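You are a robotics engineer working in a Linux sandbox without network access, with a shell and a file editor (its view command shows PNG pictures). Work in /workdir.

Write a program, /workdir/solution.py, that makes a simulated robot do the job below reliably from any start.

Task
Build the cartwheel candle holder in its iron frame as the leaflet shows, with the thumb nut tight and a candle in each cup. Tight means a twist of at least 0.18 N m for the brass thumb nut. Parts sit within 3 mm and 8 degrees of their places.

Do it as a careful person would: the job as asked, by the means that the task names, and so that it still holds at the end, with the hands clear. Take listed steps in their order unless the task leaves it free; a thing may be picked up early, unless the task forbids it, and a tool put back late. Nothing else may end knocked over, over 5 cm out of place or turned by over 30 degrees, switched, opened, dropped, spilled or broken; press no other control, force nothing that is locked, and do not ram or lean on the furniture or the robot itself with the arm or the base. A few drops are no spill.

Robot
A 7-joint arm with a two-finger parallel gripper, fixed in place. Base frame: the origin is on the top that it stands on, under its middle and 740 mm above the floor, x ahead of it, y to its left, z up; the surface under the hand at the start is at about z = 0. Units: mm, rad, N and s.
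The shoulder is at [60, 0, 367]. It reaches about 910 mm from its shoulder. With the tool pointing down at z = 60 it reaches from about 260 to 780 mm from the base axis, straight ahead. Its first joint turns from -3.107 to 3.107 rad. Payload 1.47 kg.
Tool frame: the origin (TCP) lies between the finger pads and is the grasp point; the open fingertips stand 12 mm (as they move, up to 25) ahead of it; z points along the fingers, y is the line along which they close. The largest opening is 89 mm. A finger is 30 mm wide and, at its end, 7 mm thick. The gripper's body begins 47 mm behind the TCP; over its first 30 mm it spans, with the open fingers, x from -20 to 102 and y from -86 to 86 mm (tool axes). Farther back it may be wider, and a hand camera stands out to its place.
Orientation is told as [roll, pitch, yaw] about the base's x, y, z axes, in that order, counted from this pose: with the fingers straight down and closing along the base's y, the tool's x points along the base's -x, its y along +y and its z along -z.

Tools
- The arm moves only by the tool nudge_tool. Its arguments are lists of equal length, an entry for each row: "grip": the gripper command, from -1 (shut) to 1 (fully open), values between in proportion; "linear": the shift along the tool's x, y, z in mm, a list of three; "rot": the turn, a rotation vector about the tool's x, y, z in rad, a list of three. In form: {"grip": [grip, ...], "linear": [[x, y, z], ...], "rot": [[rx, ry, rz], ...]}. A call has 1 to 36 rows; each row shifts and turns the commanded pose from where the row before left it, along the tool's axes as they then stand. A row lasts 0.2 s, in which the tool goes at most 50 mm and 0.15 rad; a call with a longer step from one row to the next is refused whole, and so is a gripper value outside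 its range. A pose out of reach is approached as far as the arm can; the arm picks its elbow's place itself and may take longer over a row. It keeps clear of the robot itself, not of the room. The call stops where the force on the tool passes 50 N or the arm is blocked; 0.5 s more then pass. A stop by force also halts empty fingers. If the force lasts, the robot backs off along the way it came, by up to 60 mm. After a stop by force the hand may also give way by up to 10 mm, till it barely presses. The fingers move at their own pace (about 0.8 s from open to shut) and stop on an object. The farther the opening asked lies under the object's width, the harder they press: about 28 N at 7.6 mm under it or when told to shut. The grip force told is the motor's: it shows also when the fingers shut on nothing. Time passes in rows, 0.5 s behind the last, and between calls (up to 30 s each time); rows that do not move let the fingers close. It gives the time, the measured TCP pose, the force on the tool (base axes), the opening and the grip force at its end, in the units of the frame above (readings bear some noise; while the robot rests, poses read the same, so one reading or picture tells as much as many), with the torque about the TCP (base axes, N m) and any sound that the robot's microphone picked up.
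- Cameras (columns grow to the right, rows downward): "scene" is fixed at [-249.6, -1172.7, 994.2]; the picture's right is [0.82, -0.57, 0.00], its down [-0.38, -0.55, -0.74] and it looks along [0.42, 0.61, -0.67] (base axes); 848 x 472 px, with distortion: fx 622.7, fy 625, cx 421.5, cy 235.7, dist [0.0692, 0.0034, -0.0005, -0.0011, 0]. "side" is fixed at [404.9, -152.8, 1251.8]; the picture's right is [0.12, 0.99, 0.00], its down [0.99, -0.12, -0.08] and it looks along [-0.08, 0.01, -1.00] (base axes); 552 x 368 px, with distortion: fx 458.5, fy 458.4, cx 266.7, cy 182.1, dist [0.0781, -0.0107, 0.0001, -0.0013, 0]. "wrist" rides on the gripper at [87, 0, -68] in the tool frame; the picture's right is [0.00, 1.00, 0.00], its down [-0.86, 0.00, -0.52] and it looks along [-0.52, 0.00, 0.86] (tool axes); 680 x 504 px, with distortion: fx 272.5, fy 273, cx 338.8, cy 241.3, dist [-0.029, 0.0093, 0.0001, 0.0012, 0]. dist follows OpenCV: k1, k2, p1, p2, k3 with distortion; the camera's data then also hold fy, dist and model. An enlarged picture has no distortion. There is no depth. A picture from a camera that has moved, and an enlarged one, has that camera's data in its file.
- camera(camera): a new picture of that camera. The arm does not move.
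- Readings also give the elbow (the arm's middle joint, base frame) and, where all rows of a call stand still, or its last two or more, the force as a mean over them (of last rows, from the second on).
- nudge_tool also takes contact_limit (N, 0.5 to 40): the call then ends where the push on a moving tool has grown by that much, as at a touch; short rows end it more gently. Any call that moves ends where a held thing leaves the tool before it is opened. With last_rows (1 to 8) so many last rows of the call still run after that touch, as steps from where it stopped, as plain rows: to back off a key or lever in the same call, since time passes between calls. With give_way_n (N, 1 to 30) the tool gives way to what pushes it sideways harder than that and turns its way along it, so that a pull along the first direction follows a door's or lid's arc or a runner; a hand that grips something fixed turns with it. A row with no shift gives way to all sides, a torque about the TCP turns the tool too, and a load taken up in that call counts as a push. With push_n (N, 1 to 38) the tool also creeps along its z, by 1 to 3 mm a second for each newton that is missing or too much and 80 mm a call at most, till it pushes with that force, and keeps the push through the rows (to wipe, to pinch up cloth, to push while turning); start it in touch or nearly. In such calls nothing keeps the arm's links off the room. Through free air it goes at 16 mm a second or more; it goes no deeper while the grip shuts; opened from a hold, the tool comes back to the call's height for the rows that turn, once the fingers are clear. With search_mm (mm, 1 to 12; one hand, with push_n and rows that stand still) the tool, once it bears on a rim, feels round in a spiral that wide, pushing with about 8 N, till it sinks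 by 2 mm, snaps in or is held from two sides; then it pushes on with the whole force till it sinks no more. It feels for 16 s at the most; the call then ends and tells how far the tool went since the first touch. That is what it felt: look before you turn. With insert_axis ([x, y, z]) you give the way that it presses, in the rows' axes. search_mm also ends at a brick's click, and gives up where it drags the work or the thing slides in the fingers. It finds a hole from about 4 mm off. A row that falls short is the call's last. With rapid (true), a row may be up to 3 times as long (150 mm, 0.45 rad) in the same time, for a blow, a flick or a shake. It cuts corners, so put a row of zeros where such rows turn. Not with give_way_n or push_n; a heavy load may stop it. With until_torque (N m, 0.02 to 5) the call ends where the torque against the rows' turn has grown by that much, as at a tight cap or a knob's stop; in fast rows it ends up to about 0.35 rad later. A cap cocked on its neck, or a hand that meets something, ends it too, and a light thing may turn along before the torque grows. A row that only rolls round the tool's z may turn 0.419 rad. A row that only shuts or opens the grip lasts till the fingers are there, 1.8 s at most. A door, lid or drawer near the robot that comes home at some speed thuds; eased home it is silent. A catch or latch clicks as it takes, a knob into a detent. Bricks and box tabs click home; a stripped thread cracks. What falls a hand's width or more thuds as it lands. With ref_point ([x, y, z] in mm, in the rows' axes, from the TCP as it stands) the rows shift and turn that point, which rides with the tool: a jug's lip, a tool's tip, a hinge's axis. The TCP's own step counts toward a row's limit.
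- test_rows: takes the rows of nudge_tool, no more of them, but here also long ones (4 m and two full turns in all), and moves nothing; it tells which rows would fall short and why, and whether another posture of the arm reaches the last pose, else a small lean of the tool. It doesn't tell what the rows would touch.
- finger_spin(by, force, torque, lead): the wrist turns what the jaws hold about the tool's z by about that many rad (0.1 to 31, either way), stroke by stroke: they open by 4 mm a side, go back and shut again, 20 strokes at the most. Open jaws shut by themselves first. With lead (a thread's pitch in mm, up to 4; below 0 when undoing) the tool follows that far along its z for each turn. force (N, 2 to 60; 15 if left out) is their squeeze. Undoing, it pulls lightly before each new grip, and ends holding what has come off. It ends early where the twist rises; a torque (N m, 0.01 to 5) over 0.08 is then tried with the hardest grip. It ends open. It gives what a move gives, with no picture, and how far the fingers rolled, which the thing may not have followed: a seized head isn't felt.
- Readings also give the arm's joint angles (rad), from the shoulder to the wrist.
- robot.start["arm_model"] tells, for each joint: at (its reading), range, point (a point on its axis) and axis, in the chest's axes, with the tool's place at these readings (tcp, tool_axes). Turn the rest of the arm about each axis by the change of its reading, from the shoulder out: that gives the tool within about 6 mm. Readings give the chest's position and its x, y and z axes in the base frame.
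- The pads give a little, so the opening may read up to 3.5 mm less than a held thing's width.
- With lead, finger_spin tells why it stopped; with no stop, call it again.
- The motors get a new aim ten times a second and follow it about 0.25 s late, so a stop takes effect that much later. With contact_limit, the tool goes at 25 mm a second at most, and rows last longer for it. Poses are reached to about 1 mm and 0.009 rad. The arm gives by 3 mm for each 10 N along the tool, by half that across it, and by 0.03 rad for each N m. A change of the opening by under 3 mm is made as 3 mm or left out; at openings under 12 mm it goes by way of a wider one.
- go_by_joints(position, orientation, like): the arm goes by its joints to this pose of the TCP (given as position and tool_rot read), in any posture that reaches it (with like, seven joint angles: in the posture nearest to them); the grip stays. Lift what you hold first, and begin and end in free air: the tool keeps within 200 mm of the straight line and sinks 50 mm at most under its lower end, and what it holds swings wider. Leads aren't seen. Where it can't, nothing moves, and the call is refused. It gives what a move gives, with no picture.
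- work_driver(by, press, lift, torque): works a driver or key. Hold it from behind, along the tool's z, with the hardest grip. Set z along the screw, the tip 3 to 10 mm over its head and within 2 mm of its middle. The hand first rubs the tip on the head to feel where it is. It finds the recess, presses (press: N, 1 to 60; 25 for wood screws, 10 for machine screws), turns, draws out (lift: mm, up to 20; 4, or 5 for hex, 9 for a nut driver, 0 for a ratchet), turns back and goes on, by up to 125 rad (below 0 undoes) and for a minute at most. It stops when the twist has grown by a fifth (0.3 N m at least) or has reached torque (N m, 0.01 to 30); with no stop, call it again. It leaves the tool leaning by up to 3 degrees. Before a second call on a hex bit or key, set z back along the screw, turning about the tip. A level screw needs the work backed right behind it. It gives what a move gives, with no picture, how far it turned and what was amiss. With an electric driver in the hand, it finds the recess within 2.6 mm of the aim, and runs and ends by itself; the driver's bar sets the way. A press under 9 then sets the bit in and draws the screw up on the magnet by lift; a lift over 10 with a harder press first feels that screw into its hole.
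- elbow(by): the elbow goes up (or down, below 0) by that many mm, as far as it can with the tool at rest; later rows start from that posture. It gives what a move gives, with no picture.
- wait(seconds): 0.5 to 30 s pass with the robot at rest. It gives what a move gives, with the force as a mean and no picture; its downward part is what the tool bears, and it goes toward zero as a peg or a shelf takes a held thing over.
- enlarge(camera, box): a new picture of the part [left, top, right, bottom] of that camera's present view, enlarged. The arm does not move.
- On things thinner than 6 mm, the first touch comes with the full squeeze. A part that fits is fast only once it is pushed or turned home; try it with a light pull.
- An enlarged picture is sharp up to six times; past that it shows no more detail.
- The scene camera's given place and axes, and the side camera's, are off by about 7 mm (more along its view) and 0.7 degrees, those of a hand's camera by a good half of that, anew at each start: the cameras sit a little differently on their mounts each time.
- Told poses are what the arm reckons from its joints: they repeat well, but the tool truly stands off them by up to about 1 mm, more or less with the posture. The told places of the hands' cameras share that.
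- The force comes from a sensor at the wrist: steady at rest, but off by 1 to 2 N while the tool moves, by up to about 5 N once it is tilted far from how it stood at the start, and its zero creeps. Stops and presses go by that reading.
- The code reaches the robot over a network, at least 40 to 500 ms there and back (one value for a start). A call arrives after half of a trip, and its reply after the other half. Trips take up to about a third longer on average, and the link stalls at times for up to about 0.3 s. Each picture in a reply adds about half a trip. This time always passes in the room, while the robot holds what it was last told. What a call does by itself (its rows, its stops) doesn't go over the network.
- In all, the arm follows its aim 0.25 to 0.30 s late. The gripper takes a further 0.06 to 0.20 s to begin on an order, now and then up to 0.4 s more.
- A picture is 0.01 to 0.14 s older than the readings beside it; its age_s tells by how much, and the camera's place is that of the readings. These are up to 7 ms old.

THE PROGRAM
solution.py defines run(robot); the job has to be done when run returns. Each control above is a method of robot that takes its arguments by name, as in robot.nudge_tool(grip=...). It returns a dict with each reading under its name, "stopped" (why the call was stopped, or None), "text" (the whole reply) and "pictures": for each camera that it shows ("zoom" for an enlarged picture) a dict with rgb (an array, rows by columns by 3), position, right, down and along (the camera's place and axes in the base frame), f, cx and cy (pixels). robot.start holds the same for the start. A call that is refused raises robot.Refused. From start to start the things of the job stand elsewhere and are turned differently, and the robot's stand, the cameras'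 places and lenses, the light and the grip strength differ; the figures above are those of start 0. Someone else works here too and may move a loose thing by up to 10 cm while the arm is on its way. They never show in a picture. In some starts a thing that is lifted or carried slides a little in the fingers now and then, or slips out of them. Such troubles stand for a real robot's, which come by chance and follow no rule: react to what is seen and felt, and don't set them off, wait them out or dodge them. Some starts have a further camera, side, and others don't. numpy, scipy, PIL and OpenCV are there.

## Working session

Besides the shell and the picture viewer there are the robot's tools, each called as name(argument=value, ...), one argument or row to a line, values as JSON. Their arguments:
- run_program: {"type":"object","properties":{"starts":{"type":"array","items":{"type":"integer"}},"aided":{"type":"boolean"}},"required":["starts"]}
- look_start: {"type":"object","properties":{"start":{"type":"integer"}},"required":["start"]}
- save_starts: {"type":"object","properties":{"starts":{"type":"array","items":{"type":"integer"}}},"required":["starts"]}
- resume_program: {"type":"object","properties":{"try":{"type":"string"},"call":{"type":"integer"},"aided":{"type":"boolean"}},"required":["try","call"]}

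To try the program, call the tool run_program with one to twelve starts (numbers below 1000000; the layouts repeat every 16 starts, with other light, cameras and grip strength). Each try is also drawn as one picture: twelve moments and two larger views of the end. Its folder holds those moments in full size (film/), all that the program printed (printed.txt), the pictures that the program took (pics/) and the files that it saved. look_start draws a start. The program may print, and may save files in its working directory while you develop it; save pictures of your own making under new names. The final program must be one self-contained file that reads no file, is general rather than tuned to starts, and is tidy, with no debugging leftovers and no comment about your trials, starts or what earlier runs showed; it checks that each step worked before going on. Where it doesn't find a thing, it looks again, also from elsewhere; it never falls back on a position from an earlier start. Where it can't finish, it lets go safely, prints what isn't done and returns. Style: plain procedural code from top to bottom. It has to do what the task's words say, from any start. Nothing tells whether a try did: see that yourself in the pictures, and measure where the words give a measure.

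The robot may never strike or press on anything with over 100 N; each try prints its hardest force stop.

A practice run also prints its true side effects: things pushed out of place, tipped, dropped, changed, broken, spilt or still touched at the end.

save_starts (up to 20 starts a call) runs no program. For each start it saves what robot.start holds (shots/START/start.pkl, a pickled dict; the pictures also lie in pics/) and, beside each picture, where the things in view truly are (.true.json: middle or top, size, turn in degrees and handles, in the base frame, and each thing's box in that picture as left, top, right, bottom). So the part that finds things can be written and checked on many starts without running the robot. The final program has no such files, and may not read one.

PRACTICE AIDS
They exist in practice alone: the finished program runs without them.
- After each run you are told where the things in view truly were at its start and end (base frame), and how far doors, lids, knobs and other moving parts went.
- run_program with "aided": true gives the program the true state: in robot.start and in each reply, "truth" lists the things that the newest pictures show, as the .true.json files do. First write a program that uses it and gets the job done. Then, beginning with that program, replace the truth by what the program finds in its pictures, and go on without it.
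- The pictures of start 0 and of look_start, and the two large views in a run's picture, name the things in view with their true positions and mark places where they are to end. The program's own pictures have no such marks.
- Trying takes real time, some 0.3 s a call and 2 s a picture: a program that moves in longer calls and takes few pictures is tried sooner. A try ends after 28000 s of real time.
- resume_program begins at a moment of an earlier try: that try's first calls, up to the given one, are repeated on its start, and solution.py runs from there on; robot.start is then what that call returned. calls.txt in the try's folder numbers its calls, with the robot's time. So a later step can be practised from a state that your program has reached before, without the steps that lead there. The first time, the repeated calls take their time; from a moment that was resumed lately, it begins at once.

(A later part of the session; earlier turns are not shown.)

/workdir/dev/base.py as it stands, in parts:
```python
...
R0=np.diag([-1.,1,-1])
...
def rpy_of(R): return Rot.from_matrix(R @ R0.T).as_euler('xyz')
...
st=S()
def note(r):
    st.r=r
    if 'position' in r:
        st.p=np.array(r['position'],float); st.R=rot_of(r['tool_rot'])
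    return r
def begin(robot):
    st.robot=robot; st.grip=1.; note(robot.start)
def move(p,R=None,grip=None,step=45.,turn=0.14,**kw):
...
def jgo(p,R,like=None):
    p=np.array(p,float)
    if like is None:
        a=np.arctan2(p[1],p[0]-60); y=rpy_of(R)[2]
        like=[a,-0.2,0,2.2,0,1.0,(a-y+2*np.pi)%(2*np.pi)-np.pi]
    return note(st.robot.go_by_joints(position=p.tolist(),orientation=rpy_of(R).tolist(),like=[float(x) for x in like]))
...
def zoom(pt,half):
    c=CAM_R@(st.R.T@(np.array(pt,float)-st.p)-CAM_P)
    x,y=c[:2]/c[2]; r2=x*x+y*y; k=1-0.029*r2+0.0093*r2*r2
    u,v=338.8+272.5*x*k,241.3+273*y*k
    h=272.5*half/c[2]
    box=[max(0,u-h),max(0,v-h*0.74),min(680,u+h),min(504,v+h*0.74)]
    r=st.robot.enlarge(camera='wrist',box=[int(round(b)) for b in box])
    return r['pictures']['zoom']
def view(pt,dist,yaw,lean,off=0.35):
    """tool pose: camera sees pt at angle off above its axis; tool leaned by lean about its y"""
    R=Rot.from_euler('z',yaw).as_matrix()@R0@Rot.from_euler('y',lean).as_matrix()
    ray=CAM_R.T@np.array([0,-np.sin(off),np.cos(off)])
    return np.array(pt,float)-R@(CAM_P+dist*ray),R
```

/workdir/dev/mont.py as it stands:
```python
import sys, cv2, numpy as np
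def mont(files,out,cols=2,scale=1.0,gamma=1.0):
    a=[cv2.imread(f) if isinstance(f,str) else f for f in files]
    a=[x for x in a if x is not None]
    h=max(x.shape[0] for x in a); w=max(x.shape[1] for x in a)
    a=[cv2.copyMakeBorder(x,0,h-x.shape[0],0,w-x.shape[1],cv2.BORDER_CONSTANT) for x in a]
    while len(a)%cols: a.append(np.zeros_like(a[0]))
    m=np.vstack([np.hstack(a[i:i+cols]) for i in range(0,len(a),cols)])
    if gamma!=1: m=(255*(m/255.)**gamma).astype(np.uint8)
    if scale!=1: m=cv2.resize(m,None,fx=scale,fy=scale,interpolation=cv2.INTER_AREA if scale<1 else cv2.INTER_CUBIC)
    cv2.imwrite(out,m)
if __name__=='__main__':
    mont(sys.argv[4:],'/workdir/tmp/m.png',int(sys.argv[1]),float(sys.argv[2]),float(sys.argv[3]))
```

View /workdir/tmp/m.png

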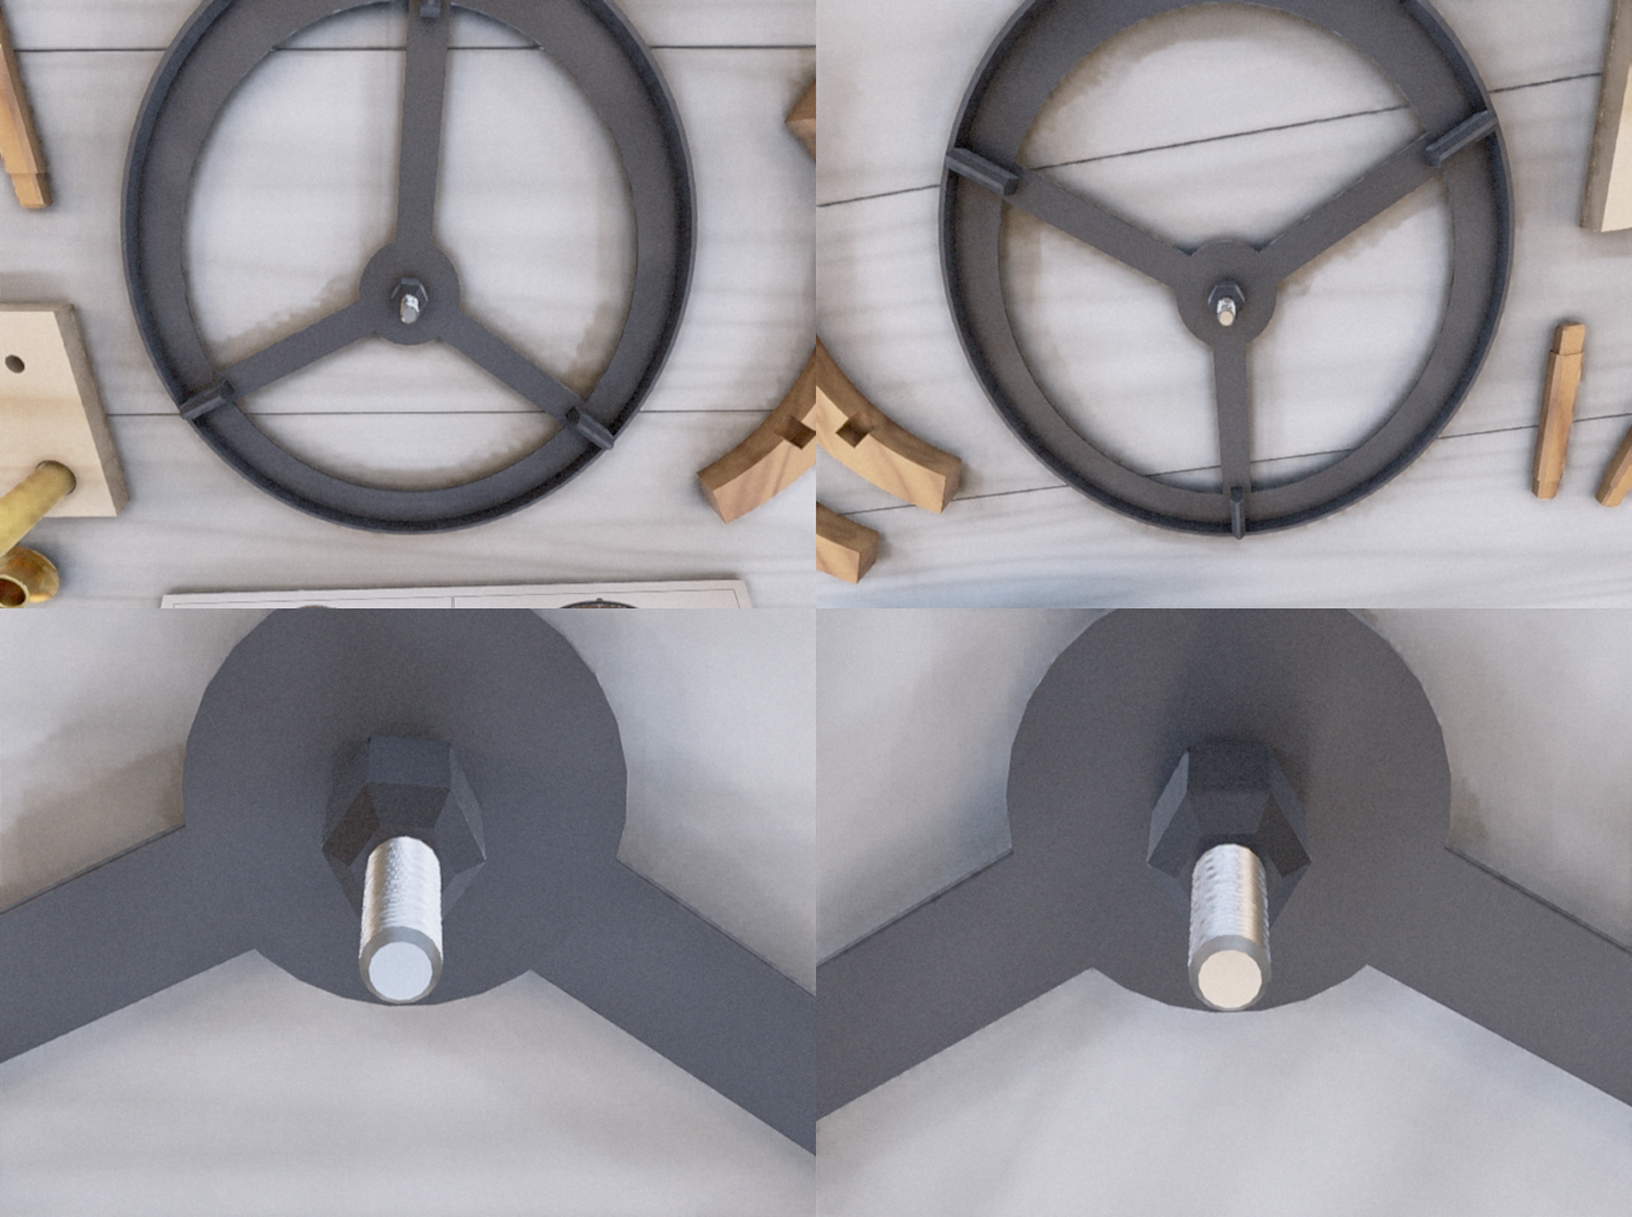

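```bash
cd /workdir; cat dev/base.py - > solution.py <<'EOF'
def run(robot):
    begin(robot)
    def snap(name,pt,half):
        z=zoom(pt,half)
        cv2.imwrite(f'{name}.png',z['rgb'][:,:,::-1]); json.dump({k:(v.tolist() if hasattr(v,'tolist') else v) for k,v in z.items() if k!='rgb'},open(name+'.json','w'))
    def go(pt,dist,yaw,lean,off=0.35):
        p,R=view(pt,dist,yaw,lean,off)
        if st.p[2]<220: move([st.p[0],st.p[1],230])
        try: jgo([p[0],p[1],max(230,p[2])],R)
        except robot.Refused as e:
            print('refused',p,e); return False
        r=move(p,R); print(np.round(p,1),np.round(rpy_of(R),3),r['position'],r['tool_rot'],r['joint angles']); return True
    F=[327,-168,20]
    if go(F,210,1.57,-0.55,0.15): snap('postside',[327,-168,35],45)
    if go(F,210,-2.2,-0.55,0.15): snap('postside2',[327,-168,35],45)
    D=[327+125*np.cos(np.radians(55)),-168+125*np.sin(np.radians(55)),25]
    if go(D,190,-0.6,-0.5,0.15): snap('div0',D,40)
    if go(D,190,0.96,-0.4,0.15): snap('div1',D,40)
    if go(D,190,0.96,0.19): snap('div2',D,40)
    if go(D,190,-2.18,-0.5,0.15): snap('div3',D,40)
    H=[316,417,13]
    if go(H,180,0.9,0.19): snap('hub0',H,45)
    if go(H,190,0.9,-0.5,0.15): snap('hub1',H,45)
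    P=[301,239,13]
    if go(P,260,1.57,0.19): snap('rim0',P,170); snap('rim0a',[301,239+20,26],50); snap('rim0b',[301+100,239-10,26],50);snap('rim0c',[301+55,239+15,26],35)
    if go(P,220,1.57,-0.3,0.15): snap('rim1',P,150); snap('rim1a',[301+55,239+15,20],45)
    P=[450,365,8]
    if go(P,180,0.6,0.19): snap('nut0',P,50)
    if go(P,190,0.6,-0.6,0.15): snap('nut1',P,50)
    P=[485,165,5]
    if go(P,180,0.0,0.19): snap('wash0',P,50)
    if go(P,190,0.0,-0.6,0.15): snap('wash1',P,50)
    P=[76,-484,8]
    if go(P,180,-0.9,0.19): snap('spoke0',P,70)
    if go(P,190,-0.9,-0.6,0.15): snap('spoke1',P,70)
    if go(P,190,-2.3,-0.6,0.15): snap('spoke2',P,50)
    P=[287,-672,18]
    if go(P,190,-1.2,0.0,0.45): snap('cup0',P,40)
    if go(P,200,-1.2,-0.8,0.1): snap('cup1',P,40)
    P=[430,-465,60]
    if go(P,250,-0.3,-0.5,0.1): snap('candle1',P,140); snap('candle2',[430,-465,95],40)
    move([st.p[0],st.p[1],260])
    jgo([400,-100,200],R0)
    def sh(t,r):
        c=robot.camera(camera='wrist')['pictures']['wrist'] if 0 else None
        print(t,r['time_s'],r['position'],r['tool_rot'],r['ft_force'],r['moment'])
    sh('start',st.r)
    for d in [0,0,0.3,0.3,0.3,0.3,-0.3,-0.3,-0.3,-0.3,1,1,1,-1,-1,-1,5,-5,0,0]:
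        r=note(robot.nudge_tool(grip=[1],linear=[[0,d,0]],rot=[[0,0,0]])); sh(d,r)
    for d in [0.003,0.003,0.003,0.003,-0.003,-0.003,-0.003,-0.003,0.01,0.01,-0.01,-0.01]:
        r=note(robot.nudge_tool(grip=[1],linear=[[0,0,0]],rot=[[0,0,d]])); sh(d,r)
    for k in range(6):
        r=move([400,-100,150],R0); sh('abs',r)
    for k in range(6):
        r=move([420,-60,150],R0); sh('abs',r)
EOF
```

```text
(no output)
```

run_program(
  starts=[0],
)

```text
start 0: the program ran to its end; ended at 160 s after 127 calls; force stops 0; side effects: none; picture: runs/005_start0/film.png
truly, at the start (base frame, mm): iron wheel frame middle [327.0, -168.0, 32.0], turned -5.0 degrees; curved rim piece middle [345.0, 56.0, 13.0], turned 91.0 degrees; brass candle cup middle [560.0, -526.0, 18.0], turned 137.0 degrees; beeswax candle middle [430.0, -385.0, 56.0], turned -90.0 degrees; curved rim piece middle [300.0, 132.0, 13.0], turned 90.0 degrees; brass candle cup middle [287.0, -672.0, 18.0], turned -83.0 degrees; beeswax candle middle [430.0, -465.0, 56.0], turned -90.0 degrees; curved rim piece middle [301.0, 239.0, 13.0], turned 98.0 degrees; brass candle cup middle [507.0, -435.0, 18.0], turned -172.0 degrees; beeswax candle middle [430.0, -545.0, 56.0], turned -90.0 degrees; slotted wheel hub middle [316.0, 417.0, 13.0], turned -12.0 degrees; wheel spoke middle [230.0, -355.0, 8.0], turned 0.0 degrees; wheel spoke middle [216.0, -412.0, 8.0], turned 163.0 degrees; wheel spoke middle [456.0, -648.0, 8.0], turned 76.0 degrees; wheel spoke middle [263.0, -497.0, 8.0], turned -26.0 degrees; wheel spoke middle [76.0, -484.0, 8.0], turned -142.0 degrees
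truly, at the end (base frame, mm): iron wheel frame middle [327.0, -168.0, 32.0], turned -5.0 degrees; curved rim piece middle [345.0, 56.0, 13.0], turned 91.0 degrees; brass candle cup middle [560.0, -526.0, 18.0], turned 137.0 degrees; beeswax candle middle [430.0, -385.0, 56.0], turned -90.0 degrees; curved rim piece middle [300.0, 132.0, 13.0], turned 90.0 degrees; brass candle cup middle [287.0, -672.0, 18.0], turned -83.0 degrees; beeswax candle middle [430.0, -465.0, 56.0], turned -90.0 degrees; curved rim piece middle [301.0, 239.0, 13.0], turned 98.0 degrees; brass candle cup middle [507.0, -435.0, 18.0], turned -172.0 degrees; beeswax candle middle [430.0, -545.0, 56.0], turned -90.0 degrees; slotted wheel hub middle [316.0, 417.0, 13.0], turned -12.0 degrees; wheel spoke middle [230.0, -355.0, 8.0], turned 0.0 degrees; wheel spoke middle [216.0, -412.0, 8.0], turned 163.0 degrees; wheel spoke middle [456.0, -648.0, 8.0], turned 76.0 degrees; wheel spoke middle [263.0, -497.0, 8.0], turned -26.0 degrees; wheel spoke middle [76.0, -484.0, 8.0], turned -142.0 degrees
 0.002, 0.002] [-0.1, 0.0, 0.2] [-0.01, -0.02, 0.0]
-5 138.1 [399.7, -100.4, 200.2] [0.0, 0.0, 0.002] [0.1, 0.1, 0.1] [-0.01, 0.0, -0.01]
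0 139.0 [399.7, -100.1, 200.1] [0.0, 0.0, 0.002] [0.1, 0.0, 0.1] [0.01, 0.0, -0.01]
0 139.8 [399.7, -100.1, 200.1] [0.0, 0.0, 0.002] [0.2, 0.2, 0.2] [-0.02, 0.02, -0.01]
0.003 140.6 [399.7, -100.1, 200.1] [0.0, 0.0, 0.002] [0.0, 0.1, 0.1] [0.0, 0.0, -0.01]
0.003 141.4 [399.7, -100.1, 200.1] [0.0, 0.0, -0.007] [0.0, 0.1, 0.1] [-0.01, -0.01, -0.01]
0.003 142.3 [399.7, -100.1, 200.1] [0.0, 0.0, -0.007] [0.1, 0.1, 0.1] [-0.02, 0.0, -0.01]
0.003 143.2 [399.7, -100.1, 200.1] [0.0, 0.0, -0.007] [0.0, 0.1, 0.0] [-0.02, -0.01, -0.01]
-0.003 144.0 [399.7, -100.1, 200.1] [0.0, 0.0, -0.007] [0.0, -0.1, 0.0] [0.01, -0.01, -0.01]
-0.003 144.8 [399.7, -100.1, 200.1] [0.0, 0.0, -0.007] [0.1, 0.2, 0.1] [-0.03, 0.0, -0.01]
-0.003 145.7 [399.7, -100.1, 200.1] [0.0, 0.0, -0.007] [0.1, 0.0, 0.1] [-0.01, 0.0, -0.01]
-0.003 146.5 [399.7, -100.1, 200.1] [0.0, 0.0, 0.002] [0.1, 0.1, 0.0] [-0.02, 0.01, -0.02]
0.01 147.3 [399.7, -100.1, 200.0] [0.0, 0.0, -0.007] [0.0, 0.1, 0.2] [-0.02, 0.0, -0.02]
0.01 148.2 [399.7, -100.1, 200.0] [0.0, 0.0, -0.02] [0.1, 0.1, -0.1] [-0.02, 0.0, -0.02]
-0.01 149.0 [399.7, -100.2, 200.0] [-0.002, 0.0, -0.01] [0.1, 0.1, 0.2] [-0.03, -0.01, -0.01]
-0.01 149.8 [399.7, -100.2, 199.9] [0.0, 0.0, -0.002] [0.2, 0.2, 0.2] [-0.04, 0.01, -0.02]
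abs 150.9 [400.1, -100.0, 149.4] [0.0, 0.002, -0.002] [0.1, 0.3, -0.2] [-0.05, 0.01, -0.01]
abs 151.7 [400.0, -100.2, 150.4] [0.0, 0.0, 0.007] [0.1, 0.0, 0.1] [-0.01, -0.01, -0.01]
abs 152.5 [400.1, -100.2, 150.4] [0.0, 0.0, -0.002] [0.0, 0.1, 0.0] [-0.01, -0.02, -0.01]
abs 153.4 [400.0, -100.3, 149.4] [0.0, 0.0, -0.002] [-0.1, 0.0, 0.0] [0.01, -0.04, 0.0]
abs 154.2 [400.2, -100.0, 150.5] [0.0, 0.0, -0.002] [0.0, 0.1, 0.0] [-0.02, -0.02, -0.01]
abs 155.0 [399.4, -99.3, 149.4] [0.0, 0.0, -0.002] [0.0, 0.0, 0.1] [-0.02, -0.01, 0.0]
abs 155.9 [419.9, -60.0, 150.5] [-0.002, 0.002, 0.007] [-0.1, -0.1, 0.0] [0.01, -0.04, -0.01]
abs 156.7 [420.0, -59.9, 150.4] [-0.002, 0.002, -0.002] [-0.2, 0.0, 0.1] [-0.01, -0.04, -0.01]
abs 157.5 [419.8, -59.9, 149.4] [0.007, -0.004, -0.001] [-0.1, 0.0, 0.1] [-0.01, -0.04, -0.02]
abs 158.4 [420.7, -60.5, 150.5] [-0.002, 0.001, -0.002] [-0.1, 0.1, 0.2] [-0.02, -0.03, -0.01]
abs 159.2 [419.8, -59.7, 149.1] [-0.002, 0.001, -0.002] [-0.1, 0.1, 0.0] [-0.02, -0.04, 0.0]
abs 160.0 [419.7, -59.9, 150.2] [-0.002, 0.001, -0.002] [-0.1, 0.1, -0.1] [-0.01, -0.03, 0.0]
```

```bash
cd /workdir/runs/005_start0; cat printed.txt; python3 ../../dev/mont.py 3 0.9 0.6 postside.png postside2.png div0.png div1.png div2.png div3.png; cp /workdir/tmp/m.png /workdir/tmp/m1.png;  python3 ../../dev/mont.py 3 0.9 0.8 hub0.png hub1.png rim0.png rim0a.png rim0b.png rim0c.png rim1.png rim1a.png;  cp /workdir/tmp/m.png /workdir/tmp/m2.png;  python3 ../../dev/mont.py 3 0.9 0.8 nut0.png nut1.png wash0.png wash1.png spoke0.png spoke1.png spoke2.png cup0.png cup1.png candle1.png candle2.png
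```

```text
[ 327.  -228.5  130.5] [-0.   -0.55  1.57] [327.3, -227.8, 130.2] [0.002, -0.551, 1.571] [-0.96, 0.305, 0.068, 2.295, 0.37, 1.019, 0.405]
[ 362.6 -119.1  130.5] [ 0.   -0.55 -2.2 ] [362.8, -119.2, 131.2] [0.0, -0.55, -2.201] [-0.579, 0.171, 0.459, 2.524, -0.723, 0.906, -0.475]
[366.3 -43.4 125.9] [-0.  -0.5 -0.6] [366.1, -44.0, 125.7] [0.002, -0.497, -0.598] [-0.492, -0.065, 0.288, 2.838, -2.093, 0.194, -0.681]
[382.1 -89.4 129.3] [ 0.   -0.4   0.96] [382.1, -90.2, 129.4] [0.0, -0.396, 0.96] [-0.105, 0.012, -0.284, 2.73, 0.935, 0.49, 0.937]
[439.8  -6.9 131.8] [0.   0.19 0.96] [439.6, -7.6, 131.7] [0.003, 0.19, 0.963] [-0.047, 0.168, 0.082, 2.468, -0.274, 0.642, 2.445]
[421.2 -33.4 125.9] [ 0.   -0.5  -2.18] [420.8, -34.1, 125.1] [-0.002, -0.504, -2.177] [0.019, 0.283, 0.08, 2.344, -0.506, 0.927, -0.475]
[360.6 473.2 109.8] [0.   0.19 0.9 ] [359.8, 473.7, 110.0] [-0.002, 0.192, 0.901] [0.552, 0.826, 0.567, 1.6, -0.45, 1.056, -2.768]
[291.6 386.2 113.9] [ 0.  -0.5  0.9] [291.6, 385.7, 113.7] [-0.002, -0.499, 0.901] [1.899, 0.614, -1.037, 2.564, -0.965, -0.524, -1.936]
[301.1 310.3 189.8] [0.   0.19 1.57] [301.2, 310.2, 190.1] [0.0, 0.192, 1.571] [1.141, 0.079, -0.182, 2.358, -0.126, 0.867, 2.618]
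[301.  201.3 142.7] [ 0.   -0.3   1.57] [301.7, 201.1, 142.7] [0.004, -0.3, 1.571] [0.449, -0.15, 0.244, 2.875, 0.901, 0.344, 1.421]
[509.2 405.5 104.8] [0.   0.19 0.6 ] [508.7, 406.1, 104.7] [0.0, 0.191, 0.6] [0.374, 0.962, 0.52, 1.34, -0.436, 1.15, -2.782]
[409.4 337.2 104.5] [ 0.  -0.6  0.6] [409.1, 337.3, 105.7] [0.003, -0.602, 0.6] [0.661, 0.421, 0.051, 2.234, -2.553, 0.136, -0.506]
[556.7 165.  101.8] [0.   0.19 0.  ] [556.7, 165.3, 101.6] [-0.002, 0.187, 0.007] [-0.093, 0.688, 0.445, 1.813, -0.291, 0.897, -2.656]
[435.8 165.  101.5] [ 0.  -0.6  0. ] [436.5, 165.9, 102.0] [0.002, -0.606, 0.0] [-1.456, -0.89, 1.925, 2.74, -0.674, -0.625, -1.623]
[ 120.6 -540.2  104.8] [-0.    0.19 -0.9 ] [119.9, -540.1, 105.6] [-0.003, 0.192, -0.906] [-1.187, 0.689, -0.276, 1.744, 0.098, 0.899, 2.564]
[  45.4 -445.5  104.5] [ 0.  -0.6 -0.9] [45.0, -444.8, 105.8] [0.0, -0.595, -0.904] [-0.754, 0.508, -0.935, 2.459, 1.827, 0.757, 0.834]
[ 108.8 -447.3  104.5] [ 0.  -0.6 -2.3] [108.3, -447.8, 103.9] [0.0, -0.599, -2.304] [-1.559, 0.349, 0.199, 2.403, -1.581, 0.532, -0.75]
refused [ 311.99585075 -736.29311805  139.14365086] it found no way there; nothing moved
[ 258.  -597.4   97.1] [ 0.  -0.8 -1.2] [258.7, -596.9, 97.2] [0.0, -0.799, -1.201] [-1.848, 1.026, 0.81, 2.039, 0.576, -0.689, 2.082]
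[ 340.5 -437.3  188.5] [ 0.  -0.5 -0.3] [340.3, -436.9, 187.5] [0.009, -0.499, -0.302] [-1.707, 0.291, 0.667, 2.32, 0.646, 0.291, 1.756]
start 123.0 [399.2, -99.8, 199.2] [-0.003, 0.002, 0.002] [-0.3, -0.1, 0.4] [0.01, -0.04, -0.01]
0 123.8 [399.7, -100.1, 199.3] [0.0, 0.0, 0.002] [-0.1, -0.1, 0.2] [0.01, -0.02, 0.0]
0 124.6 [399.6, -100.1, 199.3] [0.0, 0.0, 0.002] [0.1, 0.0, 0.2] [0.0, 0.01, 0.0]
0.3 125.5 [399.6, -100.1, 199.3] [0.0, 0.0, 0.002] [0.0, 0.0, 0.2] [0.0, 0.0, 0.0]
0.3 126.3 [399.6, -100.1, 199.3] [0.0, 0.0, 0.002] [-0.1, 0.1, 0.2] [-0.01, -0.02, 0.0]
0.3 127.1 [399.6, -100.1, 199.3] [0.0, 0.0, 0.002] [-0.1, 0.0, 0.3] [0.0, -0.02, 0.0]
0.3 128.0 [400.7, -99.2, 199.4] [0.0, 0.0, 0.002] [-0.1, 0.0, 0.2] [0.0, -0.04, 0.0]
-0.3 128.8 [400.6, -99.3, 199.4] [0.0, 0.0, 0.002] [-0.2, 0.1, 0.2] [-0.01, -0.04, 0.0]
-0.3 129.6 [400.6, -99.3, 199.4] [0.0, 0.0, 0.002] [-0.2, 0.1, 0.1] [-0.02, -0.04, 0.0]
-0.3 130.5 [399.9, -100.4, 199.2] [0.0, 0.0, 0.002] [-0.1, 0.1, 0.3] [-0.01, -0.02, -0.01]
-0.3 131.3 [400.0, -100.3, 199.2] [0.0, 0.0, 0.002] [-0.1, 0.1, 0.1] [-0.01, -0.01, -0.01]
1 132.1 [400.5, -99.3, 200.2] [-0.002, 0.0, 0.002] [0.0, 0.2, 0.1] [-0.03, 0.0, -0.01]
1 133.0 [399.4, -98.6, 199.3] [0.0, 0.002, 0.002] [0.0, 0.1, 0.1] [-0.03, -0.02, -0.01]
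1 133.8 [400.3, -97.9, 200.2] [-0.002, 0.0, 0.002] [0.0, 0.1, 0.1] [-0.03, 0.0, -0.01]
-1 134.6 [400.2, -98.0, 200.1] [0.0, 0.0, 0.002] [0.2, 0.2, 0.1] [-0.03, 0.04, -0.01]
-1 135.5 [400.3, -99.7, 200.0] [0.0, 0.0, 0.002] [0.0, 0.1, 0.1] [-0.01, -0.01, 0.0]
-1 136.3 [399.7, -100.6, 200.1] [0.0, 0.0, 0.002] [-0.1, -0.1, 0.2] [0.01, -0.02, -0.01]
5 137.3 [399.6, -94.9, 199.9] [-0.002, 0.002, 0.002] [-0.1, 0.0, 0.2] [-0.01, -0.02, 0.0]
-5 138.1 [399.7, -100.4, 200.2] [0.0, 0.0, 0.002] [0.1, 0.1, 0.1] [-0.01, 0.0, -0.01]
0 139.0 [399.7, -100.1, 200.1] [0.0, 0.0, 0.002] [0.1, 0.0, 0.1] [0.01, 0.0, -0.01]
0 139.8 [399.7, -100.1, 200.1] [0.0, 0.0, 0.002] [0.2, 0.2, 0.2] [-0.02, 0.02, -0.01]
0.003 140.6 [399.7, -100.1, 200.1] [0.0, 0.0, 0.002] [0.0, 0.1, 0.1] [0.0, 0.0, -0.01]
0.003 141.4 [399.7, -100.1, 200.1] [0.0, 0.0, -0.007] [0.0, 0.1, 0.1] [-0.01, -0.01, -0.01]
0.003 142.3 [399.7, -100.1, 200.1] [0.0, 0.0, -0.007] [0.1, 0.1, 0.1] [-0.02, 0.0, -0.01]
0.003 143.2 [399.7, -100.1, 200.1] [0.0, 0.0, -0.007] [0.0, 0.1, 0.0] [-0.02, -0.01, -0.01]
-0.003 144.0 [399.7, -100.1, 200.1] [0.0, 0.0, -0.007] [0.0, -0.1, 0.0] [0.01, -0.01, -0.01]
-0.003 144.8 [399.7, -100.1, 200.1] [0.0, 0.0, -0.007] [0.1, 0.2, 0.1] [-0.03, 0.0, -0.01]
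-0.003 145.7 [399.7, -100.1, 200.1] [0.0, 0.0, -0.007] [0.1, 0.0, 0.1] [-0.01, 0.0, -0.01]
-0.003 146.5 [399.7, -100.1, 200.1] [0.0, 0.0, 0.002] [0.1, 0.1, 0.0] [-0.02, 0.01, -0.02]
0.01 147.3 [399.7, -100.1, 200.0] [0.0, 0.0, -0.007] [0.0, 0.1, 0.2] [-0.02, 0.0, -0.02]
0.01 148.2 [399.7, -100.1, 200.0] [0.0, 0.0, -0.02] [0.1, 0.1, -0.1] [-0.02, 0.0, -0.02]
-0.01 149.0 [399.7, -100.2, 200.0] [-0.002, 0.0, -0.01] [0.1, 0.1, 0.2] [-0.03, -0.01, -0.01]
-0.01 149.8 [399.7, -100.2, 199.9] [0.0, 0.0, -0.002] [0.2, 0.2, 0.2] [-0.04, 0.01, -0.02]
abs 150.9 [400.1, -100.0, 149.4] [0.0, 0.002, -0.002] [0.1, 0.3, -0.2] [-0.05, 0.01, -0.01]
abs 151.7 [400.0, -100.2, 150.4] [0.0, 0.0, 0.007] [0.1, 0.0, 0.1] [-0.01, -0.01, -0.01]
abs 152.5 [400.1, -100.2, 150.4] [0.0, 0.0, -0.002] [0.0, 0.1, 0.0] [-0.01, -0.02, -0.01]
abs 153.4 [400.0, -100.3, 149.4] [0.0, 0.0, -0.002] [-0.1, 0.0, 0.0] [0.01, -0.04, 0.0]
abs 154.2 [400.2, -100.0, 150.5] [0.0, 0.0, -0.002] [0.0, 0.1, 0.0] [-0.02, -0.02, -0.01]
abs 155.0 [399.4, -99.3, 149.4] [0.0, 0.0, -0.002] [0.0, 0.0, 0.1] [-0.02, -0.01, 0.0]
abs 155.9 [419.9, -60.0, 150.5] [-0.002, 0.002, 0.007] [-0.1, -0.1, 0.0] [0.01, -0.04, -0.01]
abs 156.7 [420.0, -59.9, 150.4] [-0.002, 0.002, -0.002] [-0.2, 0.0, 0.1] [-0.01, -0.04, -0.01]
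abs 157.5 [419.8, -59.9, 149.4] [0.007, -0.004, -0.001] [-0.1, 0.0, 0.1] [-0.01, -0.04, -0.02]
abs 158.4 [420.7, -60.5, 150.5] [-0.002, 0.001, -0.002] [-0.1, 0.1, 0.2] [-0.02, -0.03, -0.01]
abs 159.2 [419.8, -59.7, 149.1] [-0.002, 0.001, -0.002] [-0.1, 0.1, 0.0] [-0.02, -0.04, 0.0]
abs 160.0 [419.7, -59.9, 150.2] [-0.002, 0.001, -0.002] [-0.1, 0.1, -0.1] [-0.01, -0.03, 0.0][ WARN:0@0.069] global loadsave.cpp:275 findDecoder imread_('cup0.png'): can't open/read file: check file path/integrity
```

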